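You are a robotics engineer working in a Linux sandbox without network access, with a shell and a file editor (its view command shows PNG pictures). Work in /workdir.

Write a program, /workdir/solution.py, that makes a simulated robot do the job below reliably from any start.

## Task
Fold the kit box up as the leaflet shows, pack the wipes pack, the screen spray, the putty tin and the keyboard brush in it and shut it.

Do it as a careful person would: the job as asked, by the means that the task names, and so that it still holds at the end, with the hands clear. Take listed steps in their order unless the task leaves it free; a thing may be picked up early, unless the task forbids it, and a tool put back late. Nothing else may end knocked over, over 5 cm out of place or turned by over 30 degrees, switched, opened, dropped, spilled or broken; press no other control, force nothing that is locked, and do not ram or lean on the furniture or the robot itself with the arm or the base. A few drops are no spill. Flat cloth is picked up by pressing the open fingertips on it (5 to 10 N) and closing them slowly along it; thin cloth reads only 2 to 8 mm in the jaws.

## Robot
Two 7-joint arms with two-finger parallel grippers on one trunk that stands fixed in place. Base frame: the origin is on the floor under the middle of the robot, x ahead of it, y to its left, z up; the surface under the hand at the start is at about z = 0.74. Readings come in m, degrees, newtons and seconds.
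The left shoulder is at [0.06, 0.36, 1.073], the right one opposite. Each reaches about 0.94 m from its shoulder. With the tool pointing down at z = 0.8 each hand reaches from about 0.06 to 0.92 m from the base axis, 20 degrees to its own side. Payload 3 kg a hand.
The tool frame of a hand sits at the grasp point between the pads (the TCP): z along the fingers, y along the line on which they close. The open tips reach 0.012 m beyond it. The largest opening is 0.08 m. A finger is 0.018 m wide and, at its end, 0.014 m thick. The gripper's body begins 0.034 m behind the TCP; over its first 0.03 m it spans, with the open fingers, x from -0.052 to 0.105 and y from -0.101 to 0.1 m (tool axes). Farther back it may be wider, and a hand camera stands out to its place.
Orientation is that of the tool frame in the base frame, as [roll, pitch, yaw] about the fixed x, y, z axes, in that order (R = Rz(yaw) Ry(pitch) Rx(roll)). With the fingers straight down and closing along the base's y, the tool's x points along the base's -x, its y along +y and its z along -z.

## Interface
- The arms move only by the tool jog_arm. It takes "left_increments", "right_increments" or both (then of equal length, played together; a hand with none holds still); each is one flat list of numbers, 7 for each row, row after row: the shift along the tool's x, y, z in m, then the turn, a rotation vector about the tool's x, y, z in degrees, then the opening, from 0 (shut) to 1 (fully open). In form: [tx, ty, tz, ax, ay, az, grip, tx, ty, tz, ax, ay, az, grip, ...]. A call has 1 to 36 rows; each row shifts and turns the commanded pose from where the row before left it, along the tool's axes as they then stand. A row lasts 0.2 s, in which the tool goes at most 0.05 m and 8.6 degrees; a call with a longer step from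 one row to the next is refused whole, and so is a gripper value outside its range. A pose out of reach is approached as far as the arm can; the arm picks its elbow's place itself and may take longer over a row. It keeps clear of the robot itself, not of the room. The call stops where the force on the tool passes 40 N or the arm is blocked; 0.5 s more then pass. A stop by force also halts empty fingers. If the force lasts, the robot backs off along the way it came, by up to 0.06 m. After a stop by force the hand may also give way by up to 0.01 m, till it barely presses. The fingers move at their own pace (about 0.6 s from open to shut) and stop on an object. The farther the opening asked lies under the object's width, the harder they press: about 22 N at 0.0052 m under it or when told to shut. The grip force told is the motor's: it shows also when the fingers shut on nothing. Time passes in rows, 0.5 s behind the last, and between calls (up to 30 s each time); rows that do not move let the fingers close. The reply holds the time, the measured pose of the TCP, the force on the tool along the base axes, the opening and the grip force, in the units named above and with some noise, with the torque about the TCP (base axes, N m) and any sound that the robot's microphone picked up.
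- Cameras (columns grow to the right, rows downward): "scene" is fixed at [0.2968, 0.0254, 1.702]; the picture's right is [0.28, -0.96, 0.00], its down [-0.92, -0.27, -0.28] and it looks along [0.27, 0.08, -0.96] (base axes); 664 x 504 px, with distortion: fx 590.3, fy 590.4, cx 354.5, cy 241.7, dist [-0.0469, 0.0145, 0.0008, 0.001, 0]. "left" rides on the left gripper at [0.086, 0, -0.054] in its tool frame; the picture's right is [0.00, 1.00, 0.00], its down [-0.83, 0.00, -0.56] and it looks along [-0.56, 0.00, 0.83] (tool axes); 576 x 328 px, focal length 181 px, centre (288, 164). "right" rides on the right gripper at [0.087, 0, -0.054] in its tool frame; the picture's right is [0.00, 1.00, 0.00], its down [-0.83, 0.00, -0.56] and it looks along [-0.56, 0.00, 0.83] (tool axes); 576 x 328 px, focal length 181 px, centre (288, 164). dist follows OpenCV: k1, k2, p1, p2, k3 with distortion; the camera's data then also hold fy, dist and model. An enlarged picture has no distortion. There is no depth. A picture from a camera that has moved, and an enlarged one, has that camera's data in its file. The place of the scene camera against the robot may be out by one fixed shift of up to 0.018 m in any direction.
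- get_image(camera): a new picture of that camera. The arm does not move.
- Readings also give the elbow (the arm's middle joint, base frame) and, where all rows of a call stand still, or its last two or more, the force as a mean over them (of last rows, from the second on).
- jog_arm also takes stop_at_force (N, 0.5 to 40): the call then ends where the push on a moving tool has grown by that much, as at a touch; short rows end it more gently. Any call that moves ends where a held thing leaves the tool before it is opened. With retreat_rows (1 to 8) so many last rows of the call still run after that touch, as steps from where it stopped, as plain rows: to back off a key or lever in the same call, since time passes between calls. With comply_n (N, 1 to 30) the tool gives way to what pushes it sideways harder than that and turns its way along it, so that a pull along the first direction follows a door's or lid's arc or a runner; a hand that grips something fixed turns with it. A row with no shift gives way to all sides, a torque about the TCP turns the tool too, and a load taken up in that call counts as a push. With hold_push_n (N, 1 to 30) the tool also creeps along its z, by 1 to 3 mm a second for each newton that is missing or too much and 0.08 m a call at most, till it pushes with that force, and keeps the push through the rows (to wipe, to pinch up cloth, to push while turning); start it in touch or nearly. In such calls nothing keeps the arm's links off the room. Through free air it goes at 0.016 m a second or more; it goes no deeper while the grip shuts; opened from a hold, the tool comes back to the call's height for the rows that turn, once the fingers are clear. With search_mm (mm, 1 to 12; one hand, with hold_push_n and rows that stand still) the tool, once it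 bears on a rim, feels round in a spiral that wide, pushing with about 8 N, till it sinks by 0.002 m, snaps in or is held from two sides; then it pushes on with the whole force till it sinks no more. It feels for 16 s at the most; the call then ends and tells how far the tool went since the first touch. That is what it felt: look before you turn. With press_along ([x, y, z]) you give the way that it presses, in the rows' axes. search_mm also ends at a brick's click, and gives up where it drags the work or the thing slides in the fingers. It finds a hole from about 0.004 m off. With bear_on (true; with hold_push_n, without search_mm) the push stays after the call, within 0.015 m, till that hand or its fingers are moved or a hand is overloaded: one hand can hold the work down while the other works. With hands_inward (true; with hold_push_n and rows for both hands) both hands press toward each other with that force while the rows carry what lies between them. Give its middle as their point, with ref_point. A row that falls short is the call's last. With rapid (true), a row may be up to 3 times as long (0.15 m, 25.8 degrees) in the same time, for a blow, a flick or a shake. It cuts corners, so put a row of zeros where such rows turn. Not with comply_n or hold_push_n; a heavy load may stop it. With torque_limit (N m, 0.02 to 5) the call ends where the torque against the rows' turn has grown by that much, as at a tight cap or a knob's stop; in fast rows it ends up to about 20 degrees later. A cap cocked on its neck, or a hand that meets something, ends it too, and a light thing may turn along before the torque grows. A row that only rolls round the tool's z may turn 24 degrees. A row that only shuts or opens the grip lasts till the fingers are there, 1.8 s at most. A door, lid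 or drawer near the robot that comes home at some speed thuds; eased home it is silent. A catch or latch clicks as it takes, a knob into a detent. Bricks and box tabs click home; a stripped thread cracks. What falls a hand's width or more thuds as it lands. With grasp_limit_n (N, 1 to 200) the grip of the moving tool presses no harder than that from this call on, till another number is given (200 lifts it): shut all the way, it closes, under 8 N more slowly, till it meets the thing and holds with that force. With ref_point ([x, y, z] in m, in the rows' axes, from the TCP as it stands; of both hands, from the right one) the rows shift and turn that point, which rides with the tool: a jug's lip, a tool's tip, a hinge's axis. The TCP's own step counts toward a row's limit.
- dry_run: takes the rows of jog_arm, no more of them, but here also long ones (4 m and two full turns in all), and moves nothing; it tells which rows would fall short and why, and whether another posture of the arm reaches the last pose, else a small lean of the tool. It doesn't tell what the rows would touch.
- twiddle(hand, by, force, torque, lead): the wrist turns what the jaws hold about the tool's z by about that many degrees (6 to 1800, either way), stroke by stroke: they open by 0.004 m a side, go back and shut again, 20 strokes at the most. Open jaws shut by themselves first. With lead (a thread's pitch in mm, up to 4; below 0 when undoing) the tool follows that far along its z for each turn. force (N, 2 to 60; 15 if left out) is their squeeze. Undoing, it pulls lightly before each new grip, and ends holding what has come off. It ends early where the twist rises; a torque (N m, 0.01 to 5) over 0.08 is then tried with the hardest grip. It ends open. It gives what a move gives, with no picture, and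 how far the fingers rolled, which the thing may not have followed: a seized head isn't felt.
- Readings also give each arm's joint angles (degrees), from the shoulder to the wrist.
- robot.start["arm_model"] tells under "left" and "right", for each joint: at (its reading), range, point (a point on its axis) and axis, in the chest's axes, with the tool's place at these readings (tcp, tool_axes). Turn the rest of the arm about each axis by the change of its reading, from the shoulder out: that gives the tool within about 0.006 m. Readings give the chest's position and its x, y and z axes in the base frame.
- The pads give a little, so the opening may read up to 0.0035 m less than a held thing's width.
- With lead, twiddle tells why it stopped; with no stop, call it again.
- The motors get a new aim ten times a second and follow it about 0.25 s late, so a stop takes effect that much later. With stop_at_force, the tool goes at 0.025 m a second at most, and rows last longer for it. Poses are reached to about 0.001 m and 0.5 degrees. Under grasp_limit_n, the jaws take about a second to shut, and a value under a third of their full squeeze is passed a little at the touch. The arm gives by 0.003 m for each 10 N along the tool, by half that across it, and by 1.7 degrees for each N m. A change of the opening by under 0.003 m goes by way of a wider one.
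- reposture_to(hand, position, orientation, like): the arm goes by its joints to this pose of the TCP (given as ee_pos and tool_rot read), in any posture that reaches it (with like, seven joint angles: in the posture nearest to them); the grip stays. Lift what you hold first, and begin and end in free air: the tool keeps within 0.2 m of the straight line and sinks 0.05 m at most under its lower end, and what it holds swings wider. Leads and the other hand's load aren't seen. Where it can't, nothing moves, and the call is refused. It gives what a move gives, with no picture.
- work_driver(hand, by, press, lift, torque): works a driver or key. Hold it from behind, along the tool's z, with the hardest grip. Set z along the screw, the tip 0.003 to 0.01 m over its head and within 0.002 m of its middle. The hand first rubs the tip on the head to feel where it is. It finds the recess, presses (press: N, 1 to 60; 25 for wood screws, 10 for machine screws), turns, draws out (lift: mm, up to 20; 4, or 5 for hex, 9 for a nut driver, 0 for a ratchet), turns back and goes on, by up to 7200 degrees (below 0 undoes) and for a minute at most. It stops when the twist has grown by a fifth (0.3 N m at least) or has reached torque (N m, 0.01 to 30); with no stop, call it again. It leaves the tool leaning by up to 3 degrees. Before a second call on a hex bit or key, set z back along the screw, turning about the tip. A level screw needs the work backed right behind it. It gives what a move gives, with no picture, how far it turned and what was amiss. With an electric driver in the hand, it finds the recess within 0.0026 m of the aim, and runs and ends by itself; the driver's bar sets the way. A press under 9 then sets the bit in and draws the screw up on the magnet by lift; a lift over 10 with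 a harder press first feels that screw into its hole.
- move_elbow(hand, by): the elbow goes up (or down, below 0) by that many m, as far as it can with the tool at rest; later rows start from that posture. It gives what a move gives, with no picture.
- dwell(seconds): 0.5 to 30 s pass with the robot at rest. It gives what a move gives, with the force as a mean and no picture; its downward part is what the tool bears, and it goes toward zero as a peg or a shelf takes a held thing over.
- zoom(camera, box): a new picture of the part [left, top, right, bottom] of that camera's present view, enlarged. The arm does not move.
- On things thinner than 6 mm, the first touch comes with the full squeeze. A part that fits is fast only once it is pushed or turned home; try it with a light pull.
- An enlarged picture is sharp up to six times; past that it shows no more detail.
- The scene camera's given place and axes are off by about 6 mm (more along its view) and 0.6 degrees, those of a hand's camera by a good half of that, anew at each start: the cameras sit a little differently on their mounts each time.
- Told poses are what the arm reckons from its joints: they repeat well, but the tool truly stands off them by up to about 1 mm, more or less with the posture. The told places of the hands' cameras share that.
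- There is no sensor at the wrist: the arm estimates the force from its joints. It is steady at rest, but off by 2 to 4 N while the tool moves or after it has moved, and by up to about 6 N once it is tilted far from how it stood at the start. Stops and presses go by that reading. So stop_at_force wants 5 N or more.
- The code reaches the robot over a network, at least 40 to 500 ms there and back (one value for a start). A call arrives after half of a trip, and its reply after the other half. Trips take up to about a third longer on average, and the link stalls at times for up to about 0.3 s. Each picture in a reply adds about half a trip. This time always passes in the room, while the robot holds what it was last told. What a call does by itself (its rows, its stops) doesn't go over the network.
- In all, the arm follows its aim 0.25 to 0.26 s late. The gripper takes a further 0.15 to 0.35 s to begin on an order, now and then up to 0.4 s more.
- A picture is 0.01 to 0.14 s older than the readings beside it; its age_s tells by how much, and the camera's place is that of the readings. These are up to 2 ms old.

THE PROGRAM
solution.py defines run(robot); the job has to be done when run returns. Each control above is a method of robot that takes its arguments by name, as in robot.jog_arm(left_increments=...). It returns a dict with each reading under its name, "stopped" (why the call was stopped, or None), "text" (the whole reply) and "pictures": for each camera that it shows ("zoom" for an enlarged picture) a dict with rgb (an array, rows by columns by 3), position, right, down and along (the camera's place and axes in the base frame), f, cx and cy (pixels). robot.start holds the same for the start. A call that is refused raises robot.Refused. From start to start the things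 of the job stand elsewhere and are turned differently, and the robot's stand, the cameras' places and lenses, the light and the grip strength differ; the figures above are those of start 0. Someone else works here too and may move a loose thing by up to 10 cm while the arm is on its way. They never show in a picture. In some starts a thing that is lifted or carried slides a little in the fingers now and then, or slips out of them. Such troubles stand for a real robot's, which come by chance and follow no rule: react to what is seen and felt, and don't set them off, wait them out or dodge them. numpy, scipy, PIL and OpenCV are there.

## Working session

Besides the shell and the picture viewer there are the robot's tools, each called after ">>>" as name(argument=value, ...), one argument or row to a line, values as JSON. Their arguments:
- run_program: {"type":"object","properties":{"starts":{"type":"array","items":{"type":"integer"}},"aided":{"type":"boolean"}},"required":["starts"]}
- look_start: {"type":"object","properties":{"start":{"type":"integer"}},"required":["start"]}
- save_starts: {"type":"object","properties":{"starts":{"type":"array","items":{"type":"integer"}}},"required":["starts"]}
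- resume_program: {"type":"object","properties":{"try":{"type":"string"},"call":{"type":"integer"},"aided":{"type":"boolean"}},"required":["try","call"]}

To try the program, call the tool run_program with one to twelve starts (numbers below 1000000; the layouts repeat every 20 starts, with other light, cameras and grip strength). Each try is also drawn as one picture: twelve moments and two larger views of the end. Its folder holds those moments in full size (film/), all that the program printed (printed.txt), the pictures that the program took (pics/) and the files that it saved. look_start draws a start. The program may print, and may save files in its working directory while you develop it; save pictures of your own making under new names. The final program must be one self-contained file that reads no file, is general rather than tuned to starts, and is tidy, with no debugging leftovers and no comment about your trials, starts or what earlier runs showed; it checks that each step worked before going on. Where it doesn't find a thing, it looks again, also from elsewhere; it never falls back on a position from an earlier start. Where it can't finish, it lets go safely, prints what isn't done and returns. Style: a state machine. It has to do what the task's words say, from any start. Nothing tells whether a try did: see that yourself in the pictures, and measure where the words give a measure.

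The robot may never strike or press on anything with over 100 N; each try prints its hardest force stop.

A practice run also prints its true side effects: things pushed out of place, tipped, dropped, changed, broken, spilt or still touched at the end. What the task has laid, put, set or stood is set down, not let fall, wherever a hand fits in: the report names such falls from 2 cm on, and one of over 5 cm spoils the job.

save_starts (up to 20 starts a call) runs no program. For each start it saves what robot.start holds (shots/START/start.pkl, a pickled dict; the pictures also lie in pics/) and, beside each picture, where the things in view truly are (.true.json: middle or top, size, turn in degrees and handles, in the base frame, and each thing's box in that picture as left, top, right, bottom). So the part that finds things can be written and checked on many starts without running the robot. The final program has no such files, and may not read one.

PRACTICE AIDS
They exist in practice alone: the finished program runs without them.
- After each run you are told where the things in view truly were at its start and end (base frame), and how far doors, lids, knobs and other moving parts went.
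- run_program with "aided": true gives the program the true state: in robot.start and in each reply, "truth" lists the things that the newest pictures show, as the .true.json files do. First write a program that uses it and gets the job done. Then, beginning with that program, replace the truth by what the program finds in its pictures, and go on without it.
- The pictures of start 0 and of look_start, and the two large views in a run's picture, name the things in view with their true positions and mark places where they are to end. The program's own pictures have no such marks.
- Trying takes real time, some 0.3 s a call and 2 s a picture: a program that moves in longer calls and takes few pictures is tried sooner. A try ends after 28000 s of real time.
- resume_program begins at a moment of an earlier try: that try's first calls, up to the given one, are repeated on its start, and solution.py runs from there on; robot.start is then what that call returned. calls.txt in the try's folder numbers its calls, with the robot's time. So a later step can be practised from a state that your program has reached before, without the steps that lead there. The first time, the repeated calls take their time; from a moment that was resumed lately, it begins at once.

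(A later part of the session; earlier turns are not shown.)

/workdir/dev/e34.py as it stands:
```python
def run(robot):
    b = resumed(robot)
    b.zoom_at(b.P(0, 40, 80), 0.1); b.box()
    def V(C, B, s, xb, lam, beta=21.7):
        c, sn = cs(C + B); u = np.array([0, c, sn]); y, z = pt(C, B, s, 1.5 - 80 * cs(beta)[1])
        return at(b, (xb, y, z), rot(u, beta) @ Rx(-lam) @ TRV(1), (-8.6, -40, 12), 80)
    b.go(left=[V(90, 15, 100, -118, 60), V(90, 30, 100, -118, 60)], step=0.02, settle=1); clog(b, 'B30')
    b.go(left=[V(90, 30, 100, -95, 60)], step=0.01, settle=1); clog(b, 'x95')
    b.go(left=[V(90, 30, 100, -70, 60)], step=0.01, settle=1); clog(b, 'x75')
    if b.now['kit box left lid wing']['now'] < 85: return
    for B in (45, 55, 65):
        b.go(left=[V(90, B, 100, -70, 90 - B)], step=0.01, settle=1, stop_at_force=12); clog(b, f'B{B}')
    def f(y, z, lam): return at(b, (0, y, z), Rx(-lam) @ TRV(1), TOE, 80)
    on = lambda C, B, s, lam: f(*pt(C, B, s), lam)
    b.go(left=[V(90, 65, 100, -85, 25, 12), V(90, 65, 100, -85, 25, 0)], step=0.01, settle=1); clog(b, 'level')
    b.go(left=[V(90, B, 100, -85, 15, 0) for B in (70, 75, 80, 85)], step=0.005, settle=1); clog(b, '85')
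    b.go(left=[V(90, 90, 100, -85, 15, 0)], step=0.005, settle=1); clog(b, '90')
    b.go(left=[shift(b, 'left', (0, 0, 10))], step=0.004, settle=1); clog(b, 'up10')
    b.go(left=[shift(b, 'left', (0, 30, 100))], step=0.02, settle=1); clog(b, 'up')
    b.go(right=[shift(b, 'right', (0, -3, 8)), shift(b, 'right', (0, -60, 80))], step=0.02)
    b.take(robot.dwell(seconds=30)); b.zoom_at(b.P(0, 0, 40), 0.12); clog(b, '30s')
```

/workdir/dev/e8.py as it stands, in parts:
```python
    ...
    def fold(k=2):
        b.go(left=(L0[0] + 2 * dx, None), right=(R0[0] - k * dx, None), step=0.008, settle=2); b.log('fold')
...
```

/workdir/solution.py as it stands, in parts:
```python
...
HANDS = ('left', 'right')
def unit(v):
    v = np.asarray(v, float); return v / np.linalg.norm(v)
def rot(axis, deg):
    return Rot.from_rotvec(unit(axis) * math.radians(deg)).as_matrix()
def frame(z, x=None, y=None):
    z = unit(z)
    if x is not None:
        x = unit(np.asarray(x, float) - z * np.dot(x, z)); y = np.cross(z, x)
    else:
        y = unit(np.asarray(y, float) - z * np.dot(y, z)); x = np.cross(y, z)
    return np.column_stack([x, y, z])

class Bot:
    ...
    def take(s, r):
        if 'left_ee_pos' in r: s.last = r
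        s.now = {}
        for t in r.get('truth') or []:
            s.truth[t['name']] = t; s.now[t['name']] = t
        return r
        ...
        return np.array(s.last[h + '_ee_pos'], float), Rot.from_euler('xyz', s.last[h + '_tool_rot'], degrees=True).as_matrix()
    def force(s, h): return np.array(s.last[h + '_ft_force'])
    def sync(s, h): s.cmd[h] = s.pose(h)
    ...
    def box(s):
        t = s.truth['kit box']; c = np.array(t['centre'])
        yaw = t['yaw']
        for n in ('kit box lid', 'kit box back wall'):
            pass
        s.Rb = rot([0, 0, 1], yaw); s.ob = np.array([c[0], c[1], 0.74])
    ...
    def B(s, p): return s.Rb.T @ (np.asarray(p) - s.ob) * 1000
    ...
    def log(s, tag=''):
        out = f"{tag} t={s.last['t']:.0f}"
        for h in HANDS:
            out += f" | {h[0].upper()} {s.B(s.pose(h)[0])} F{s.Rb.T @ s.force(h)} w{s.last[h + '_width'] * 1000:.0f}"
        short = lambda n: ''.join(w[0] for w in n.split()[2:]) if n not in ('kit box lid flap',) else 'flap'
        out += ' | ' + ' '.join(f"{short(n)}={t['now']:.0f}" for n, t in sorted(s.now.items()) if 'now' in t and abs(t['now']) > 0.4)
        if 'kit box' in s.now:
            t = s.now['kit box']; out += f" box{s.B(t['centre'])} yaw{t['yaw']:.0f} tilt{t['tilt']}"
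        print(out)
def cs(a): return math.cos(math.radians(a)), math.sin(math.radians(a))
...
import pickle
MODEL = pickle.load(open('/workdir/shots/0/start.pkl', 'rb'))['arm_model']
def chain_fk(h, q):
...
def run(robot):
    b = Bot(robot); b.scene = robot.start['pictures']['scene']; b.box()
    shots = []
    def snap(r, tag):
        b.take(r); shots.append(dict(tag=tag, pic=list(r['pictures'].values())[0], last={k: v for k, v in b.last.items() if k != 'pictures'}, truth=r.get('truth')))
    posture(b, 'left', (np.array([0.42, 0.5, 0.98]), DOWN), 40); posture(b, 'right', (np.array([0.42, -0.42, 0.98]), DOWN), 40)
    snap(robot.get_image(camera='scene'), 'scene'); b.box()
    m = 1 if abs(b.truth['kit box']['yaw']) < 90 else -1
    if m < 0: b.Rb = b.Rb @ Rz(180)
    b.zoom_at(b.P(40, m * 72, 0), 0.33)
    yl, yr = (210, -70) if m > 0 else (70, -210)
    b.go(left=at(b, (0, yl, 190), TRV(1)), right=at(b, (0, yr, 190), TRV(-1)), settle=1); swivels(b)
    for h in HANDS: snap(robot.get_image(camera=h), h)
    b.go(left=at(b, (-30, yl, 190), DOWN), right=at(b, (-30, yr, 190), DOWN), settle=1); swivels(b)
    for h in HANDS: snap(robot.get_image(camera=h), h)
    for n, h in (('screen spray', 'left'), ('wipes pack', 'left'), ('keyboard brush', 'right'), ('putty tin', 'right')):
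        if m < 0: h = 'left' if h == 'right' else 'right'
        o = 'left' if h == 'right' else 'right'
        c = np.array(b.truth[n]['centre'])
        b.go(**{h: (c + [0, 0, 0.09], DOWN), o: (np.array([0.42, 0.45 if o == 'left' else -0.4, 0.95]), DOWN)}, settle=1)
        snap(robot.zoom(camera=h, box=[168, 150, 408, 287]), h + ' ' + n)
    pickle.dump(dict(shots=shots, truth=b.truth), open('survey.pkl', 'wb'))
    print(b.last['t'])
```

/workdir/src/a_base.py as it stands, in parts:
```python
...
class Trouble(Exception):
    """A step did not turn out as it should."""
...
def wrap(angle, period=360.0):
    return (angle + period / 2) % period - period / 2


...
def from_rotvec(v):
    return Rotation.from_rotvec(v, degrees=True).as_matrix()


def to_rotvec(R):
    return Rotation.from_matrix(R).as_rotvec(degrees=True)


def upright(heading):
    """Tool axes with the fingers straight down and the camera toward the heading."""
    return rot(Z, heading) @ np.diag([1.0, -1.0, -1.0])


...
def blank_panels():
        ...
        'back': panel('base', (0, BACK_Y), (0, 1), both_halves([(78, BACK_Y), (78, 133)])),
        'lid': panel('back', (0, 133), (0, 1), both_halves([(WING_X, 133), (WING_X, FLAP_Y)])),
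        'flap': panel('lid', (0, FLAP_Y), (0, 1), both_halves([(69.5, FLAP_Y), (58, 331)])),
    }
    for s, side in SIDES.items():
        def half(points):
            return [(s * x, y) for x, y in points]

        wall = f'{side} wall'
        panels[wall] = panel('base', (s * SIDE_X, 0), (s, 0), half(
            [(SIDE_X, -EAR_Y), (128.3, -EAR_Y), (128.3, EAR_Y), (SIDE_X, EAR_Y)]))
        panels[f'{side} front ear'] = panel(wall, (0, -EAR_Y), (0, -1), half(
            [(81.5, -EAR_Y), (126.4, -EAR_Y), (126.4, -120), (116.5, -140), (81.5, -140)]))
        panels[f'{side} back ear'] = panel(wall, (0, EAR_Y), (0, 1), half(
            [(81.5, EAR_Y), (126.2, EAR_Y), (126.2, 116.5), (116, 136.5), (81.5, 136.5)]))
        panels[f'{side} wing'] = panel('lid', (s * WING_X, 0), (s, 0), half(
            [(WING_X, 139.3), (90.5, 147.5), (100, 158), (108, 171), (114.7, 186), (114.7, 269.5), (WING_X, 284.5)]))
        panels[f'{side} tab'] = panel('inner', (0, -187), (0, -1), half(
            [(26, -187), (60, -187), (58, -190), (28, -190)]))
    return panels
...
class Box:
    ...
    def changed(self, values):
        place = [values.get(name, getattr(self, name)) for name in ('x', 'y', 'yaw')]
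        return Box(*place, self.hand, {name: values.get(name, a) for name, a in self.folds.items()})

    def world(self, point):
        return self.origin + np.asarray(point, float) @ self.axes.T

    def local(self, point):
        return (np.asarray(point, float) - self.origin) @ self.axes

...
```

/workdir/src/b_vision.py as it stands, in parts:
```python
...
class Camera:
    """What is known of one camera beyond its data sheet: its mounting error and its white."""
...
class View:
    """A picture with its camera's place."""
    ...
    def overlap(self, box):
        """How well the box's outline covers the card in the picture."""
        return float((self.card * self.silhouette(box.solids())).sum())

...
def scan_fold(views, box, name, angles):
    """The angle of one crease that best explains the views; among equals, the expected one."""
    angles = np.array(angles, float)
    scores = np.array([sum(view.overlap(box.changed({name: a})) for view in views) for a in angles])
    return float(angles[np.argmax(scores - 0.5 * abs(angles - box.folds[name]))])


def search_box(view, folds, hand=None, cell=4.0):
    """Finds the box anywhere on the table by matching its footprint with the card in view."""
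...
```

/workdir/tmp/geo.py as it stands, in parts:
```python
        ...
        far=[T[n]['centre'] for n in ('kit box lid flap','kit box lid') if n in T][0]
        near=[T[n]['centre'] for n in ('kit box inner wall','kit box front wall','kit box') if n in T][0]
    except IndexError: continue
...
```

```bash
cd /workdir; for i in 15 17 18; do echo "--- e$i"; cat dev/e$i.py | cut -c1-220 | head -16; done; for d in runs/0[12]*; do for i in 13 14 15 16; do if tail -n 8 $d/solution.py | cmp -s - <(tail -n 8 dev/e$i.py); then echo $d e$i; grep -v '^   J' $d/printed.txt | cut -c1-200 | sed -e 's/| L [^|]*//' | tail -12; fi; done; done
```

```text
--- e15

def run(robot):
    b = resumed(robot); b.grip['right'] = 0
    b.log('start')
    b.go(right=[(None, None, 0.3)], settle=3); b.log('opened')
    b.go(right=shift(b, 'right', (0, 0, 100)), settle=1); b.log('off')
    b.take(robot.dwell(seconds=10)); b.log('10s')
    b.go(right=at(b, (0, -200, 150), DOWN), left=at(b, (-150, 300, 200), DOWN), settle=1)
    b.zoom_at(b.P(0, 0, 20), 0.15); b.log('z')
    b.zoom_at(b.P(0, 150, 20), 0.22); b.log('z')
    for n, t in b.now.items(): print(t)
--- e17

NEAR = DOWN; FAR = Rz(180) @ DOWN; TOE = (-8.6, 0, 12)
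HAND = {-1: 'right', 1: 'left'}; ORI = {-1: NEAR, 1: FAR}
def toe(b, sg, x, y, z, lean=0, w=None): return at(b, (sg * x, y, z), Ry(sg * lean) @ ORI[sg], TOE, w)
def tip(b, sg, x, y, z, w=None): return at(b, (sg * x, y, z), ORI[sg], w=w)
def run(robot):
    b = Bot(robot); b.scene = robot.start['pictures']['scene']; b.box()
    b.zoom_at(b.P(0, 100, 0), 0.16)
    Y = 50
    b.go(left=[at(b, (150, 120, 150), Rz(-90 * k) @ DOWN, w=40) for k in (0, 1, 2)], right=[tip(b, -1, 130, 0, 150, 80)], turn=20, rapid=True); joints(b)
    b.go(left=[toe(b, 1, 134, Y, 4)], right=[tip(b, -1, 95, 150, 5)], settle=2)
    press(b, 'left', 4); z0 = b.B(b.pose('left')[0])[2] - 12 + 0.2
    b.go(left=toe(b, 1, 132, Y, z0), step=0.002, settle=1)
    press(b, 'right', 26); b.box(); b.log('pinned'); joints(b)
    def arc(a, pre=7): return toe(b, 1, -78.8 + (207 - pre) * cs(a)[0], Y, z0 + (207 - pre) * cs(a)[1], min(a, 30) / 3)
    b.go(left=arc(0, 6), step=0.002, settle=1); b.log('a0')
--- e18

def toe(b, sg, x, y, z, lean=0, w=None): return at(b, (sg * x, y, z), Ry(sg * lean) @ LEN(-1), (sg * 8.6, 0, 12), w)
def over(b, h, R, sg, hx, L, y, th, pre):
    c, s = cs(th)
    if th <= 100:
        ex, ez = hx + L * c + 1.5 * s, 1.5 + L * s - 1.5 * c
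        z = max(4, ez - 10); x = ex + (ez - z) * 0.325
    else:
        r = L - 8; x, z = hx + r * c + 1.5 * s, 1.5 + r * s - 1.5 * c
    return at(b, (sg * (x + 14.3 - pre), y, z), R, w=0)
def run(robot):
    b = Bot(robot); b.scene = robot.start['pictures']['scene']; b.box()
    b.zoom_at(b.P(0, 120, 0), 0.15)
    Y = 10; XP = 100
    b.go(left=[at(b, (-XP, 150, 120), LEN(-1), w=80), at(b, (-XP, 150, 5), LEN(-1))], right=[toe(b, 1, 134, Y, 120, 0, 40), toe(b, 1, 134, Y, 4)], settle=2)
    press(b, 'right', 4); z0 = b.B(b.pose('right')[0])[2] - 12 + 0.2
runs/027_start1 e13
T108 t=141 | R [ -39.7 -144.7   76. ] F[ 0.6 -2.2  3. ] w30 | fw=24 iw=15 lfe=59 rbe=-1 rfe=61 rlw=1 rs=73 wt=69 box[1.8 2.2 1. ] yaw-6 tilt0
80,162 t=144 | R [-39.1 -81.1  79.5] F[0.9 0.4 8.7] w30 | fw=79 iw=14 lfe=106 ls=71 rbe=-1 rfe=105 rs=72 wt=66 box[1.8 2.2 1. ] yaw-6 tilt0
   ! ['right hand out of reach, approached as far as the arm can: row 4 (row 4: the arm would meet the other arm; short by 0.004 m and 0.0 degrees)']
92,180 t=146 | R [-39.3 -71.9  73. ] F[ 1.   1.7 10.3] w31 | fw=87 iw=15 lfe=120 ls=76 rbe=-1 rfe=119 rs=76 wt=67 box[1.8 2.2 1. ] yaw-6 tilt0
z46 t=147 | R [-39.3 -71.3  70.7] F[-0.1  3.8 14.3] w31 | fw=88 iw=16 lfe=123 ls=77 rbe=-1 rfe=121 rs=78 wt=68 box[1.8 2.2 1. ] yaw-6 tilt0
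z38 t=149 | R [-39.1 -68.4  62.8] F[-0.7  2.2 15.8] w31 | fw=90 iw=14 lfe=128 ls=90 rbe=-1 rfe=121 rs=90 wt=80 box[1.8 2.2 1. ] yaw-6 tilt0
   ! ['stopped in row 5 (right hand): the force on the tool passed its limit at 47 N (the readings are from after the stop); the commanded pose is now the measured one']
z14 t=150 | R [-38.  -66.8  63.7] F[ 1.9 -2.3  5.7] w44 | fw=91 iw=13 lfe=103 ls=88 rbe=-1 rfe=95 rs=88 wt=78 box[3.1 8.4 1. ] yaw-7 tilt0
shut t=154 | R [-39.5 -73.4  30.8] F[-0.   5.1 14.7] w20 | fw=89 iw=67 lfe=90 ls=90 rbe=-1 rfe=90 rs=90 wt=94 box[2.8 2.3 1. ] yaw-6 tilt0
opened t=156 | R [-39.4 -73.3  31.2] F[-0.2  0.2  2.3] w24 | fw=88 iw=66 lfe=90 ls=89 rbe=-1 rfe=90 rs=89 wt=90 box[2.9 1.3 1. ] yaw-6 tilt0
   ! ['right hand out of reach, approached as far as the arm can: row 2 (row 2: the arm would meet the other arm; short by 0.013 m and 0.0 degrees)']
off t=158 | R [-40.3 -78.7  78.2] F[-0.1  0.3  1.8] w24 | fw=68 iw=39 lfe=85 ls=81 rbe=-1 rfe=85 rs=81 wt=59 box[ 2.2 -1.8  1. ] yaw-6 tilt0
runs/029_start1 e14
up t=173 | R [-40.3 -73.6  17.9] F[-1.   0.9  2.8] w29 | fw=89 iw=68 lfe=90 ls=89 l=-0 rbe=-1 rfe=90 rs=89 wt=91 box[ 1.1 -0.9  1. ] yaw-6 tilt0
shut t=175 | R [-40.2 -77.6  18.5] F[-0.5 -0.4  4.4] w21 | fw=89 iw=83 lfe=90 ls=89 rbe=-1 rfe=90 rs=89 wt=82 box[ 1.2 -1.9  1. ] yaw-6 tilt0
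21.1
6s t=182 | R [-40.2 -77.8  18.7] F[ 1.5 -0.5  4.5] w20 | fw=89 iw=87 lfe=90 ls=88 rbe=-1 rfe=90 rs=89 wt=80 box[ 2.2 -1.8  1. ] yaw-6 tilt0
again t=184 | R [-40.4 -78.1  18.8] F[0.4 0.6 0.2] w19 | fw=89 iw=89 lfe=90 ls=88 rbe=-1 rfe=90 rs=89 wt=79 box[ 2.2 -1.8  1. ] yaw-6 tilt0
again t=186 | R [-40.2 -78.1  19.6] F[0.6 1.4 0.5] w9 | bw=0 fw=90 iw=106 lfe=90 ls=88 l=-1 rbe=-1 rfe=90 wt=74 box[1.7 3.2 2. ] yaw-6 tilt0
again t=189 | R [-40.3 -78.3  19.6] F[ 0.5  0.9 -0.2] w9 | bw=0 fw=90 iw=104 lfe=90 ls=88 l=-0 rbe=-1 rfe=90 wt=76 box[1.8 2.2 2. ] yaw-6 tilt0
```

```bash
cd /workdir; cat >> src/b_vision.py <<'EOF'


def climb(views, box):
    """Shifts and turns the box step by step to where its outline covers the most card."""
    def score(candidate):
        return sum(view.overlap(candidate) for view in views)

    best = score(box)
    for size in (24, 12, 6, 3):
        for _ in range(8):
            c, s = cs(box.yaw)
            swing = math.radians(size / 4) * 80 * box.hand
            steps = [(size * c, size * s, 0), (-size * s, size * c, 0), (swing * c, swing * s, size / 4)]
            trials = [box.changed({'x': box.x + k * x, 'y': box.y + k * y, 'yaw': box.yaw + k * yaw})
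                      for x, y, yaw in steps for k in (1, -1)]
            scores = [score(trial) for trial in trials]
            if max(scores) <= best:
                break
            best, box = max(scores), trials[int(np.argmax(scores))]
    return box
EOF
cat > src/c_arms.py <<'EOF'


# -------------------------------------------------------------------------------------- arms

Pose = namedtuple('Pose', 'p R opening', defaults=(None, None, None))
TIP = vec(0, 0, 12)
FINGER_WIDTH, FINGER_THICKNESS, FULL_OPENING = 17.2, 14.3, 80.0
ELBOW_OUT = 50.0


class Chain:
    """The kinematics of one arm."""

    def __init__(self, hand, start):
        model = start['arm_model'][hand]
        self.side = 1 if hand == 'left' else -1
        self.chest = (np.array(start['chest axes']).T, np.array(start['chest position']) * 1000)
        self.joints = list(zip(np.array(model['axis']), np.array(model['point']) * 1000, model['at']))
        self.tool = (np.array(model['tcp']) * 1000, np.array(model['tool_axes']).T)
        self.limits = np.array(model['range']).T

    def forward(self, angles):
        """The tool's pose, and a point on and the direction of each joint's axis."""
        R, p = self.chest
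        points, axes = [], []
        for (axis, point, reading), angle in zip(self.joints, angles):
            points.append(R @ point + p)
            axes.append(R @ axis)
            turn = rot(axis, angle - reading)
            R, p = R @ turn, p + R @ (point - turn @ point)
        return Pose(R @ self.tool[0] + p, R @ self.tool[1]), points, axes

    def elbow_circle(self, points):
        """How far the elbow is swung outward from its highest place, and the rise of its circle."""
        line = unit(points[4] - points[0])
        up = unit(Z - line * line[2])
        high, out = (points[3] - points[0]) @ up, (points[3] - points[0]) @ np.cross(up, line) * self.side
        return math.degrees(math.atan2(out, high)), math.hypot(out, high) * up[2]

    def solve(self, pose, swivel=ELBOW_OUT):
        """Joint angles for a pose with the elbow swung out, and by how much they miss it."""
        def misses(angles):
            tool, points, _ = self.forward(angles)
            return np.r_[tool.p - pose.p, 2 * to_rotvec(pose.R.T @ tool.R),
                         0.2 * (self.elbow_circle(points)[0] - swivel)]

        heading = wrap(math.degrees(math.atan2(-pose.R[1, 0], -pose.R[0, 0])) * self.side + 90) - 90
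        low, high = self.limits[0] + 4, self.limits[1] - 4
        low[1] = 8
        guess = np.clip([-30, 55, 65, 120, -swivel, 50, 55 + heading], low + 1, high - 1)
        result = least_squares(misses, guess, bounds=(low, high), max_nfev=40)
        return result.x, float(np.linalg.norm(result.fun[:6]))

    def parts(self, angles, tool, opening):
        """Capsules (two ends and a radius) that enclose the arm and its hand."""
        _, points, axes = self.forward(angles)
        shoulder, elbow, wrist = points[0], points[3], points[4]
        back, across = axes[4] * np.sign(axes[4] @ (elbow - wrist)), -axes[5]
        hand = [((0, 0, -240), (0, 0, -120), 46), ((0, 75, -64), (0, -75, -64), 31),
                ((88, 0, -56), (50, 0, -80), 19), ((-41, 0, -50), (-41, 0, -80), 16)]
        hand += [((0, s * (opening / 2 + 7), 2), (0, s * (opening / 2 + 18), -32), 13) for s in (1, -1)]
        return [(shoulder, elbow, 75), (wrist + 360 * back, wrist + 240 * back, 60),
                (wrist + 200 * back + 75 * across, wrist + 90 * across, 35),
                (wrist - 20 * across, wrist + 80 * across, 50), (wrist, tool.p - 207 * tool.R[:, 2], 48)
                ] + [(tool.p + tool.R @ a, tool.p + tool.R @ b, radius) for a, b, radius in hand]


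class Arms:
    """Moves the arms through way points given in the base frame."""

    def __init__(self, robot):
        self.robot = robot
        self.reading = robot.start
        self.chains = {hand: Chain(hand, robot.start) for hand in HANDS}
        self.aim = {hand: self.pose(hand) for hand in HANDS}
        self.clicks = 0

    def call(self, control, **arguments):
        try:
            reply = getattr(self.robot, control)(**arguments)
        except self.robot.Refused as refusal:
            raise Trouble(f'{control} was refused: {refusal}') from refusal
        if 'left_ee_pos' in reply:
            self.reading = reply
        self.clicks += sum(line.count('click') for line in reply['text'].splitlines() if 'heard' in line)
        return reply

    def pose(self, hand):
        R = Rotation.from_euler('xyz', self.reading[f'{hand}_tool_rot'], degrees=True).as_matrix()
        return Pose(np.array(self.reading[f'{hand}_ee_pos']) * 1000, R, min(self.opening(hand), FULL_OPENING))

    def opening(self, hand):
        return self.reading[f'{hand}_width'] * 1000

    def lift_force(self, hand):
        return self.reading[f'{hand}_ft_force'][2]

    def angles(self, hand):
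        return self.reading[f'{hand}_joint angles']

    def parts(self):
        return [part for hand in HANDS
                for part in self.chains[hand].parts(self.angles(hand), self.pose(hand), self.opening(hand))]

    def take_aim(self, hand):
        """Takes the measured pose as the one that further steps start from."""
        self.aim[hand] = self.pose(hand)._replace(opening=self.aim[hand].opening)

    def shifted(self, hand, shift, opening=None):
        return Pose(self.aim[hand].p + shift, None, opening)

    def plan_rows(self, paths, step, turn):
        """Cuts the paths into the same number of short steps for each hand."""
        rows = {hand: [self.aim[hand]] for hand in paths}
        for i in range(max(map(len, paths.values()))):
            legs = {}
            for hand, path in paths.items():
                now = rows[hand][-1]
                goal = Pose(*(old if new is None else new for old, new in zip(now, path[min(i, len(path) - 1)])))
                legs[hand] = (now, goal.p - now.p, to_rotvec(now.R.T @ goal.R), goal.opening)
            count = max(math.ceil(max(np.linalg.norm(shift) / step, np.linalg.norm(spin) / turn, 1) - 1e-6)
                        for _, shift, spin, _ in legs.values())
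            for hand, (now, shift, spin, opening) in legs.items():
                rows[hand] += [Pose(now.p + shift * k / count, now.R @ from_rotvec(spin * k / count), opening)
                               for k in range(1, count + 1)]
        return rows

    def move(self, paths, step=40.0, turn=8.0, rest=0, **options):
        """Plays the hands' paths together; a row goes at most step mm and turn degrees."""
        rows = {hand: poses + poses[-1:] * rest for hand, poses in self.plan_rows(paths, step, turn).items()}
        for first in range(0, len(next(iter(rows.values()))) - 1, 36):
            increments = {}
            for hand, poses in rows.items():
                poses = poses[first:first + 37]
                increments[f'{hand}_increments'] = [
                    float(value) for a, b in zip(poses, poses[1:])
                    for value in (*(a.R.T @ (b.p - a.p) / 1000), *to_rotvec(a.R.T @ b.R), b.opening / FULL_OPENING)]
            reply = self.call('jog_arm', **increments, **options)
            for hand, poses in rows.items():
                self.aim[hand] = poses[first:first + 37][-1]
            if reply['stopped'] or 'out of reach' in reply['text']:
                for hand in paths:
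                    self.take_aim(hand)
                raise Trouble(f"a move ended early: {reply['stopped'] or 'out of reach'}")

    def grip(self, hand, opening):
        self.move({hand: [Pose(opening=opening)]}, rest=1)

    def swing(self, hand, pose):
        """Goes by the joints to a pose in free air, arriving with the elbow out."""
        angles, _ = self.chains[hand].solve(pose)
        reply = self.call('reposture_to', hand=hand, position=(pose.p / 1000).tolist(), like=angles.tolist(),
                          orientation=Rotation.from_matrix(pose.R).as_euler('xyz', degrees=True).tolist())
        self.take_aim(hand)
        if reply['stopped']:
            raise Trouble(f"a swing ended early: {reply['stopped']}")

    def spread(self, *hands):
        """Swings the elbows out again, which keeps the two wrists apart."""
        for hand in hands or HANDS:
            chain = self.chains[hand]
            swivel, rise = chain.elbow_circle(chain.forward(self.angles(hand))[1])
            if swivel < ELBOW_OUT - 10:
                self.call('move_elbow', hand=hand, by=rise * (cs(ELBOW_OUT)[0] - cs(swivel)[0]) / 1000)

    def press(self, hand, force, travel=8.0):
        """Goes down until the hand bears with this force; tells whether it met something."""
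        idle, top = self.lift_force(hand), self.aim[hand].p[2]
        for _ in range(12):
            borne = self.lift_force(hand) - idle
            if abs(borne - force) < max(1.5, 0.12 * force):
                return True
            if borne < 2 and top - self.aim[hand].p[2] > travel:
                return False
            sink = min(6.0, 0.3 * (force - borne) + (1.0 if borne < 2 else 0))
            self.move({hand: [self.shifted(hand, -sink * Z)]}, step=2, rest=1)
        return self.lift_force(hand) - idle > force / 2
EOF
cat > src/e_job.py <<'EOF'


# --------------------------------------------------------------------------------------- job

ALONG = upright(180)
TOWARD_FRONT, TOWARD_LID = upright(-90), upright(90)
TOE = vec(-FINGER_WIDTH / 2, 0, 12)
WALLS = [f'{side} wall' for side in SIDES.values()]


def lean(direction, angle):
    """Tilts an upright tool so that its wrist goes in a level direction."""
    return rot(np.cross(Z, direction), angle)


def inner_toe(s):
    """The fingertips' edge that faces the box when an ALONG hand stands on its side s."""
    return vec(s * FINGER_WIDTH / 2, 0, 12)


def edge_of(crease, length, fold):
    """Where (outward, height) the outer corner of a panel's free edge is at this fold."""
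    c, s = cs(fold)
    return crease + length * c + CARD / 2 * s, CARD / 2 + length * s - CARD / 2 * c


class Job:
    """The state machine: each state does one step, checks it and names the next state."""

    def __init__(self, robot):
        self.robot = robot
        self.arms = Arms(robot)
        self.cameras = {'scene': Camera(10, 0.6), 'left': Camera(2.5, 0.3), 'right': Camera(2.5, 0.3)}
        self.box = None
        self.front_hand = self.lid_hand = None

    def run(self, state='survey'):
        failures = {}
        while state != 'done':
            try:
                state = getattr(self, state)()
            except Trouble as trouble:
                print(f"{state.replace('_', ' ')}: {trouble}")
                failures[state] = failures.get(state, 0) + 1
                self.let_go()
                if failures[state] > 3:
                    print(f"not done: {state.replace('_', ' ')} and the steps after it")
                    return

    # ------------------------------------------------------------------------------ helpers

    def at(self, point, R, opening=None, using=TIP):
        """The pose that puts a point of the tool on a point of the box frame."""
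        box = self.box
        return Pose(box.world(point - R @ using), box.axes @ R @ np.diag([1.0, box.hand, 1.0]), opening)

    def by(self, hand, x, y, z, opening=None):
        return self.arms.shifted(hand, self.box.axes @ vec(x, y, z), opening)

    def raised(self, hand, height, opening=None):
        """The hand's pose with its tips straight above, at this height at least."""
        return self.arms.shifted(hand, max(0.0, TABLE + height + 12 - self.arms.aim[hand].p[2]) * Z, opening)

    def expect(self, **folds):
        self.box = self.box.changed({name.replace('_', ' '): angle for name, angle in folds.items()})

    def view(self, camera):
        picture = self.arms.call('get_image', camera=camera)['pictures'][camera]
        return View(picture, self.cameras[camera], self.arms.parts())

    def look(self, scans=None, hands=HANDS):
        """Measures where the box is and the folds named in scans, each among its angles."""
        views, scans = [self.view(hand) for hand in hands], scans or {}
        spreads = {'x': 10, 'y': 10, 'yaw': 3}
        spreads.update({name: 4 for name, angle in self.box.folds.items() if angle and name in LOOSE})
        spreads.update(dict.fromkeys(scans, 6))

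        def refine(box):
            box = box.changed({name: box.folds[name] for name in scans})
            if scans:
                place = fit_box(views, box, spreads, (12, 5)).box
                box = box.changed({name: place.value(name) for name in spreads if name not in scans})
                for name, angles in scans.items():
                    box = box.changed({name: scan_fold(views, box, name, angles)})
            return fit_box(views, box, spreads, (5, 2.5) if scans else (12, 5, 2.5))

        fit = refine(self.box)
        if fit.share < 0.7:
            fit = max(fit, refine(climb(views, self.box)), key=lambda f: f.count)
        if fit.share < 0.45 or fit.count < 40:
            raise Trouble('the box is not where it was')
        moved = max(np.linalg.norm(fit.box.world(p) - self.box.world(p)) for p in (-90 * Y, 250 * Y))
        self.box = fit.box
        return moved

    def approach(self, paths, scans=None):
        """Brings the hands to the ends of paths(), again if the box is then seen elsewhere."""
        self.arms.move(paths())
        self.arms.spread()
        for _ in range(3):
            if self.look(scans) < 12:
                return
            self.arms.move({hand: path[-1:] for hand, path in paths().items()})
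        raise Trouble('the box keeps moving')

    def hold(self, hand, point, R, force, opening=None, using=TIP):
        """Sets the fingertips on a point of the card and keeps it pressed down."""
        self.arms.move({hand: [self.at(point + 14 * Z, R, opening, using), self.at(point + 2 * Z, R, None, using)]},
                       step=25, rest=1)
        if not self.arms.press(hand, force):
            raise Trouble('the holding hand found no card under it')

    def feel_table(self, hand, pose):
        """The height at which the toe of pose(height) just clears the table."""
        self.arms.move({hand: [pose(14), pose(2.5)]}, step=25, rest=1)
        if not self.arms.press(hand, 4, travel=3):
            return 0.0
        return float(np.clip(self.arms.pose(hand).p[2] - pose(0).p[2] + 0.3, -3, 3))

    def let_go(self):
        """Lifts both hands clear of everything."""
        arms = self.arms
        for _ in range(2):
            try:
                arms.move({hand: [self.raised(hand, 190)] for hand in HANDS}, step=15)
                return
            except Trouble as trouble:
                print(f'letting go: {trouble}')

    def watching(self, front=TOWARD_FRONT, lid=TOWARD_LID, x=0):
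        """Poses from which both hand cameras see the whole box."""
        return {self.front_hand: [self.at((x, -70, 180), front, FULL_OPENING)],
                self.lid_hand: [self.at((x, 210, 180), lid, FULL_OPENING)]}

    def side_hands(self):
        """The hand for each side wall, chosen so that the arms do not cross."""
        hands = (self.lid_hand, self.front_hand)
        return dict(zip((1, -1), hands if self.box.yaw * self.box.hand > 3 else hands[::-1]))

    def stagger(self, hand):
        return 1 if hand == self.lid_hand else -1

    # ------------------------------------------------------------------------------- states

    def survey(self):
        """Finds the blank and, from two views with each hand, the errors of the cameras' mounts."""
        arms = self.arms
        scene = self.view('scene')
        fit = fit_box([scene], search_box(scene, None), {'x': 20, 'y': 20, 'yaw': 4})
        if fit.count < 60:
            arms.move({hand: [Pose(vec(420, side * 450, TABLE + 260), ALONG)] for hand, side in zip(HANDS, (1, -1))})
            raise Trouble('the blank is not in view')
        self.box = fit.box
        self.lid_hand, self.front_hand = HANDS[::self.box.hand]
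        goals = {hand: path[0] for hand, path in self.watching().items()}
        gaps = {hand: np.linalg.norm(goals[hand].p - arms.aim[other].p) for hand, other in zip(HANDS, HANDS[::-1])}
        for hand in sorted(HANDS, key=gaps.get, reverse=True):
            arms.swing(hand, goals[hand])
        views = [self.view(hand) for hand in HANDS]
        arms.move(self.watching(ALONG, ALONG, -30))
        views += [self.view(hand) for hand in HANDS]
        spreads = {'x': 30, 'y': 30, 'yaw': 5}
        box = fit_box(views, climb(views, self.box), spreads, (20, 12)).box
        fit = fit_box(views, box, spreads, (12, 6, 3, 2.5), [self.cameras[hand] for hand in HANDS])
        if fit.share < 0.65:
            raise Trouble('the views of the blank do not agree')
        self.box = fit.box
        return 'start_side_walls'

    def start_side_walls(self):
        """Breaks each side crease: one hand pins the wall, the other lifts the blank by the opposite edge."""
        scans = dict.fromkeys(WALLS, range(0, 60, 3))
        for s in (1, -1):
            wall, other = f'{SIDES[s]} wall', f'{SIDES[-s]} wall'
            pinning, lifting = self.side_hands()[s], self.side_hands()[-s]
            pin_y, lift_y = 24 * self.stagger(pinning), 28 * self.stagger(lifting)
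            pin_R = lean(s * X, 20) @ ALONG

            def paths():
                pin = self.at((s * 103, pin_y, 70), pin_R, FULL_OPENING, inner_toe(-s))
                lift = self.at((-s * 136, lift_y, 70), ALONG, 60, inner_toe(-s))
                return {hand: [self.abreast(hand, pose), pose] for hand, pose in ((pinning, pin), (lifting, lift))}

            self.approach(paths, scans)
            if self.box.folds[wall] > 10:
                continue
            edge, height = edge_of(SIDE_X, SIDE_LEN, self.box.folds[other])
            slope, length = math.degrees(math.atan2(height, edge + SIDE_X)), math.hypot(height, edge + SIDE_X)
            upright_toe = height < 6

            def toe(angle, squeeze, z=0.0):
                c, sine = cs(angle + slope)
                radius = length - squeeze
                R = lean(-s * X, min(angle, 30) / 3 if upright_toe else 10) @ ALONG
                return self.at((s * (SIDE_X - radius * c), lift_y, z - height + radius * sine), R, None, inner_toe(-s))

            floor = self.feel_table(lifting, lambda z: toe(0, -6, z)) if upright_toe else 4.5
            self.arms.move({lifting: [toe(0, -5, floor)]}, step=2 if upright_toe else 25)
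            self.hold(pinning, vec(s * 103, pin_y, CARD), pin_R, 18, using=inner_toe(-s))
            self.arms.move({lifting: [toe(0, 6, floor)]}, step=2.5, rest=1)
            top = 50 if upright_toe else 46
            self.arms.move({lifting: [toe(a, 7 if a < 20 else 8, floor) for a in (3, 6, 10, 15, 20, 28, 36, 42, top)]},
                           step=20, rest=4)
            self.arms.move({lifting: [toe(a, 8, floor) for a in (40, 33, 26, 20)] + [toe(18, -14, floor)]}, step=15)
            self.arms.move({pinning: [self.by(pinning, 0, 0, 6), self.by(pinning, s * 2, 0, 18)]}, step=2)
            self.arms.move({pinning: [self.raised(pinning, 70)]})
            self.box = self.box.changed({wall: 19.0})
        self.look(scans)
        if min(self.box.folds[wall] for wall in WALLS) <= 10:
            raise Trouble('a side wall still lies flat')
        return 'fold_side_walls'

    def abreast(self, hand, pose):
        """A way point that already has the x of pose but still the hand's present y and height."""
        now, goal = self.box.local(self.arms.aim[hand].p), self.box.local(pose.p)
        return pose._replace(p=self.box.world((goal[0], now[1], max(now[2], goal[2]))))

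    def fold_side_walls(self):
        """Squeezes both side walls well past upright, so that they spring back to nearly upright."""
        hands = self.side_hands()

        def toe(s, x, z, tilt=10):
            return self.at((s * x, 12 * self.stagger(hands[s]), z), lean(s * X, tilt) @ ALONG, 70, inner_toe(s))

        def pushing(s, fold, squeeze):
            x, z = edge_of(SIDE_X, SIDE_LEN, fold)
            if fold > 80:
                c, sine = cs(fold)
                return toe(s, SIDE_X + (1.5 + 30.5 * c) / sine - squeeze, 32, 10 + max(0, fold - 90) / 3)
            drop = min(13, edge_of(SIDE_X, SIDE_LEN, start[s])[1] - 4.5)
            low = float(np.clip(z - drop, 4.5, 32))
            return toe(s, x - (z - low) * math.tan(math.radians(10)) - squeeze, low)

        def both(steps):
            return {hands[s]: [pushing(s, max(fold, start[s]), squeeze) for fold, squeeze in steps] for s in SIDES}

        self.approach(lambda: {hands[s]: [self.abreast(hands[s], toe(s, 138, 70)), toe(s, 138, 70)] for s in SIDES})
        start = {s: min(self.box.folds[f'{side} wall'], 70) for s, side in SIDES.items()}
        self.arms.move(both([(0, -8)]), step=25)
        self.arms.move(both([(fold, 4) for fold in (0, 22, 30, 40, 50, 60, 70, 80)]
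                            + [(95, 3), (110, 3), (125, 3), (135, 2)]), step=5)
        self.arms.call('dwell', seconds=10)
        self.arms.move(both([(120, -3), (100, -3), (80, -4), (70, -12)]), step=10)
        self.arms.move({hands[s]: [toe(s, 120, 130)] for s in SIDES})
        self.expect(far_wall=80, near_wall=80)
        self.look(dict.fromkeys(WALLS, range(0, 100, 4)))
        if min(self.box.folds[wall] for wall in WALLS) < 68:
            raise Trouble('a side wall does not stand')
        return 'fold_front_ears'

    def sweep_ear(self, hand, s, end, R, top):
        """Sweeps an ear at the front (end -1) or back (end 1) of side wall s inward, up to top."""
        root = SIDE_X + 30 * cs(self.box.folds[f'{SIDES[s]} wall'])[0]

        def behind(fold, gap=0.0, z=25.0):
            c, sine = cs(fold)
            off = 17 * abs(c) + FINGER_WIDTH / 2 * abs(sine) + CARD / 2 + gap
            return self.at((s * (root - 36 * sine + off * c), end * (EAR_Y + 36 * c + off * sine), z), R, 0)

        first = self.box.folds[f"{SIDES[s]} {'back' if end > 0 else 'front'} ear"] - 10
        rest = 0.55 * top - 5
        self.arms.move({hand: [behind(first, 12, 85), behind(first, 12)]})
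        self.arms.move({hand: [behind(a) for a in np.linspace(first + 10, top, 9)]}, step=15, rest=3)
        self.arms.move({hand: [behind(a) for a in np.linspace(top, rest - 20, 5)[1:]] + [behind(rest - 25, 10, 85)]},
                       step=22)
        return rest

    def hold_base(self, goal):
        """The lid hand takes hold of the base while the front hand goes to goal()."""
        front, lid = self.front_hand, self.lid_hand

        def paths():
            poses = {front: goal(), lid: self.at((42, 100, 85), ALONG, FULL_OPENING)}
            apart = {}
            for hand, y in ((front, -150), (lid, 140)):
                x = self.box.local(self.arms.aim[hand].p)[0]
                apart[hand] = [self.at((x, y, 130), ALONG), poses[hand]]
            return apart

        self.approach(paths)
        self.hold(lid, vec(42, 100, CARD), ALONG, 20)

    def fold_front_ears(self):
        R = lean(-Y, 15) @ TOWARD_FRONT
        self.hold_base(lambda: self.at((60, -150, 110), R, 0))
        for s, side in SIDES.items():
            self.box = self.box.changed({f'{side} front ear': self.sweep_ear(self.front_hand, s, -1, R, 115)})
        self.arms.move({self.front_hand: [self.at((0, -150, 110), TOWARD_FRONT)]})
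        ears = [f'{side} front ear' for side in SIDES.values()]
        self.look(dict.fromkeys(ears, range(0, 95, 5)))
        if min(self.box.folds[ear] for ear in ears) < 40:
            raise Trouble('a front ear still sticks out')
        return 'start_front_wall'

    def start_front_wall(self):
        """Lifts the front flaps by their edge until their crease is broken."""
        hand = self.front_hand

        def toe(angle, squeeze, z=0.0):
            c, s = cs(angle)
            radius = ROLL_LEN - squeeze
            return self.at((0, FRONT_Y - radius * c, z + radius * s), lean(-Y, min(angle, 30) / 3) @ TOWARD_FRONT, 0, TOE)

        floor = self.feel_table(hand, lambda z: toe(0, -8, z))
        self.arms.move({hand: [toe(0, -6, floor), toe(0, 5.5, floor)]}, step=2.5, rest=1)
        self.arms.move({hand: [toe(a, 5.5, floor) for a in (4, 8, 14, 20, 30, 40, 50)]}, step=12, rest=2)
        self.arms.move({hand: [toe(a, 5.5, floor) for a in (40, 30, 25)] + [toe(22, -12, floor)]}, step=12)
        self.arms.move({hand: [self.at((0, -190, 110), TOWARD_FRONT)]})
        self.expect(front=18)
        self.look({'front': range(0, 45, 3)})
        if self.box.folds['front'] < 7:
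            raise Trouble('the front wall still lies flat')
        return 'roll_front_wall'

    def roll_front_wall(self):
        """Raises the front wall, rolls its inner half over the ears and pinches the two together."""
        hand, arms, opening = self.front_hand, self.arms, 30

        def toe(y, z):
            return self.at((-40, y, z), ALONG, opening, vec(0, opening / 2 + FINGER_THICKNESS, 12))

        def on_inner(front, total, distance):
            (c, s), (C, S) = cs(front), cs(total)
            return FRONT_Y - FRONT_LEN * c - distance * C - 1.5 * S, 1.5 + FRONT_LEN * s + distance * S - 1.5 * C

        def at_edge(front, total):
            y, z = on_inner(front, total, 55)
            return toe(y - 1.8, z - 13.3)

        def on_face(front, total):
            y, z = on_inner(front, total, 41)
            return toe(y + 2 * cs(total)[1], z + 1.5 * cs(total)[0])

        def astride(y, z, width):
            return self.at((-40, y + width / 2, z), ALONG, width)

        arms.move({hand: [toe(-205, 70)]})
        arms.spread(hand)
        arms.move({hand: [toe(-198, 18)]}, step=25)
        arms.move({hand: [at_edge(*a) for a in ((14, 21), (20, 35), (24, 50), (26, 65), (26, 80), (26, 95), (26, 108))]},
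                  step=10)
        arms.move({hand: [on_face(*a) for a in ((45, 118), (60, 130), (72, 146), (80, 162))]}, step=10)
        arms.move({hand: [on_face(86, 172), on_face(92, 180)]}, step=5)
        return 'done'


LOOSE = WALLS + ['front'] + [f'{side} front ear' for side in SIDES.values()]


def run(robot):
    Job(robot).run()
EOF
cat > dev/rec.py <<'EOF'


# ======================================================================= practice-only recorder
import pickle, os
np.set_printoptions(precision=1, suppress=True, linewidth=200)
TN = {'kit box front wall': 'front', 'kit box wall top': 'rim', 'kit box inner wall': 'inner', 'kit box back wall': 'back', 'kit box lid': 'lid', 'kit box lid flap': 'flap'}
def short(n): return ''.join(w[0] for w in n.split()) if ' ' in n else n[:2]
def seg_gap(a, b):
    t = np.linspace(0, 1, 12)[:, None]; A = a[0] + t * (a[1] - a[0]); B = b[0] + t * (b[1] - b[0])
    return np.linalg.norm(A[:, None] - B[None], axis=2).min() - a[2] - b[2]
PN = 'upper fore strut j6 wrist flange bar cam block fA fB'.split()
def gap_of(parts):
    n = len(parts) // 2
    return min((seg_gap(parts[i], parts[n + j]), PN[i], PN[j]) for i in range(n) for j in range(n))
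class Rec:
    def __init__(s, robot):
        s.r = robot; s.start = robot.start; s.Refused = robot.Refused; s.truth = []; s.n = 0; s.job = None; s.calls = []; s.gap = (999,); s.verbose = False; s.fmax = 0
    def __getattr__(s, name):
        def f(**kw):
            r = getattr(s.r, name)(**kw); s.n += 1
            if r.get('truth'): s.truth = r['truth']
            s.calls.append((name, kw, {k: v for k, v in r.items() if k != 'pictures'}))
            if 'left_ee_pos' in r and s.job:
                s.job.arms.reading = r; s.gap = min(s.gap, gap_of(s.job.arms.parts()))
                s.fmax = max(s.fmax, *[np.linalg.norm(r[h + '_ft_force']) for h in HANDS])
            ex = [l[:170] for l in r['text'].split('\n') if any(k in l for k in ('heard', 'out of reach', 'stopped in', 'left the'))]
            if ex: print('   !', s.n, ex)
            if s.verbose and name == 'jog_arm': s.job.log('     .')
            return r
        return f
class DevJob(Job):
    def __init__(s, robot):
        rec = Rec(robot); super().__init__(rec); rec.job = s; s.looks = []; s.snaps = {}
    def true_state(s):
        out = {}
        for t in s.robot.truth:
            n = t['name']
            if n == 'kit box': out['pose'] = (np.array(t['centre']) * 1000, t['yaw'], t['tilt'])
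            elif 'now' in t:
                if n in TN: out[TN[n]] = t['now']
                else:
                    w = n.split()[2:]; far = (w[0] == 'right') == (s.box.hand > 0)
                    out[('far ' if far else 'near ') + ' '.join(w[1:]).replace('side', 'wall').replace('lid wing', 'wing')] = t['now']
        return out
    def log(s, tag):
        a = s.arms; out = f"{tag} #{s.robot.n} t={a.reading['t']:.0f}"
        if s.box is None: return print(out)
        for h, k in ((s.front_hand, 'F'), (s.lid_hand, 'D')):
            out += f" {k}{np.round(s.box.local(a.pose(h).p))}{np.round(np.array(a.reading[h + '_ft_force']) @ s.box.axes)}w{a.opening(h):.0f}"
        out = out.replace('. ', ' ').replace('.]', ']').replace('  ', ' ').replace('  ', ' ').replace('[ ', '[')
        T = s.true_state(); p = T.pop('pose', None)
        print(out, ' '.join(f'{short(n)}={v:.0f}' for n, v in sorted(T.items()) if abs(v) > 0.6), f'box{s.box.local(p[0])} tilt{p[2]}' if p else '')
    def view(s, camera):
        v = super().view(camera); s.seen = getattr(s, 'seen', []) + [(camera, {k: w for k, w in vars(v).items() if k in ('told', 'focal', 'centre', 'dist')}, np.uint8(np.clip(v.raw, 0, 255)), v.free > 0.5, s.true_state() if s.box else None)]
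        return v
    def look(s, *a, **k):
        before = s.box; s.seen = []
        try: return super().look(*a, **k)
        finally:
            T = {}
            for x in s.seen: T.update(x[4])
            p = T.pop('pose', None)
            s.looks.append(dict(n=s.robot.n, before=vars(before), after=vars(s.box), args=(a, k), seen=s.seen, cams={n: vars(c).copy() for n, c in s.cameras.items()}))
            print(f"  look #{s.robot.n} sh{LAST[0].share:.2f}/{LAST[0].count}", f"err{-s.box.local(p[0])[:2]} {wrap(s.box.yaw - p[1], 180):.1f}" if p else '',
                  ' '.join(f"{short(n)}={v:.0f}" + (f"/{T[n]:.0f}" if n in T else '') for n, v in s.box.folds.items() if abs(v) > 0.6 or abs(T.get(n, 0)) > 2))
    def run(s, state='survey', stop=None, tries=1):
        fails = 0
        while state not in ('done', stop):
            s.snaps[state] = dict(n=s.robot.n, box=s.box, cameras=s.cameras, aim=dict(s.arms.aim), extra={k: v for k, v in vars(s).items() if k in KEEP})
            s.robot.gap = (999,); s.robot.fmax = 0; now = state
            try: state = getattr(s, state)()
            except Trouble as t:
                print('TROUBLE', state, t); s.log('   at'); fails += 1
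                if fails >= tries: break
                s.let_go()
            finally:
                g = s.robot.gap; sw = [round(s.arms.chains[h].elbow_circle(s.arms.chains[h].forward(s.arms.angles(h))[1])[0]) for h in HANDS]
                print(f"== {now} #{s.robot.n} t={s.arms.reading['t']:.0f} gap {g[0]:.0f}{g[1:]} fmax {s.robot.fmax:.0f} sw{sw}")
        s.snaps[state] = s.snaps.get(state) or dict(n=s.robot.n, box=s.box, cameras=s.cameras, aim=dict(s.arms.aim), extra={k: v for k, v in vars(s).items() if k in KEEP})
    def save(s):
        snaps = {k: dict(n=v['n'], box=v['box'] and vars(v['box']), cameras={n: vars(c) for n, c in v['cameras'].items()}, aim={h: tuple(p) for h, p in v['aim'].items()}, extra=v['extra']) for k, v in s.snaps.items()}
        pickle.dump(dict(snaps=snaps, calls=s.robot.calls, looks=s.looks, start={k: v for k, v in s.robot.start.items() if k != 'pictures'}), open('rec.pkl', 'wb'))
    def restore(s, folder, state):
        v = pickle.load(open(f'/workdir/runs/{folder}/rec.pkl', 'rb'))['snaps'][state]; b = v['box']
        s.box = Box(b['x'], b['y'], b['yaw'], b['hand'], b['folds']); s.robot.n = v['n']
        for n, c in v['cameras'].items(): vars(s.cameras[n]).update(c)
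        s.arms.aim = {h: Pose(*p) for h, p in v['aim'].items()}; vars(s).update(v['extra'])
KEEP = ('front_hand', 'lid_hand', 'table', 'spots', 'packed', 'holding')
LAST = [None]; _fit = fit_box
def fit_box(*a, **k):
    LAST[0] = _fit(*a, **k); return LAST[0]
def practice(robot, resume=None, state='survey', stop=None, tries=1, verbose=False, cls=None):
    if resume and 'arm_model' not in robot.start:
        robot.start['arm_model'] = pickle.load(open(f'/workdir/runs/{resume}/rec.pkl', 'rb'))['start']['arm_model']
    job = (cls or DevJob)(robot); job.robot.verbose = verbose
    if resume: job.restore(resume, state)
    try: job.run(state, stop, tries)
    finally: job.save()
    return job
EOF
cat > mk.sh <<'EOF'
#!/bin/bash
# mk.sh 'practice arguments' [extra file]
cd /workdir; cat src/*.py dev/rec.py $2 > solution.py; printf "\n\ndef run(robot):\n    practice(robot, $1)\n" >> solution.py; python3 -m py_compile solution.py && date
EOF
chmod +x mk.sh; cat > tmp/q.sh <<'EOF'
#!/bin/bash
n=$(ls /workdir/runs | tail -1 | cut -c1-3)
for d in /workdir/runs/${n}_*; do echo $d; cut -c1-${2:-230} $d/printed.txt | tail -${1:-60}; done; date
EOF
chmod +x tmp/q.sh; ./mk.sh "tries=1"
```

```text
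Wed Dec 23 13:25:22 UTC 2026
```

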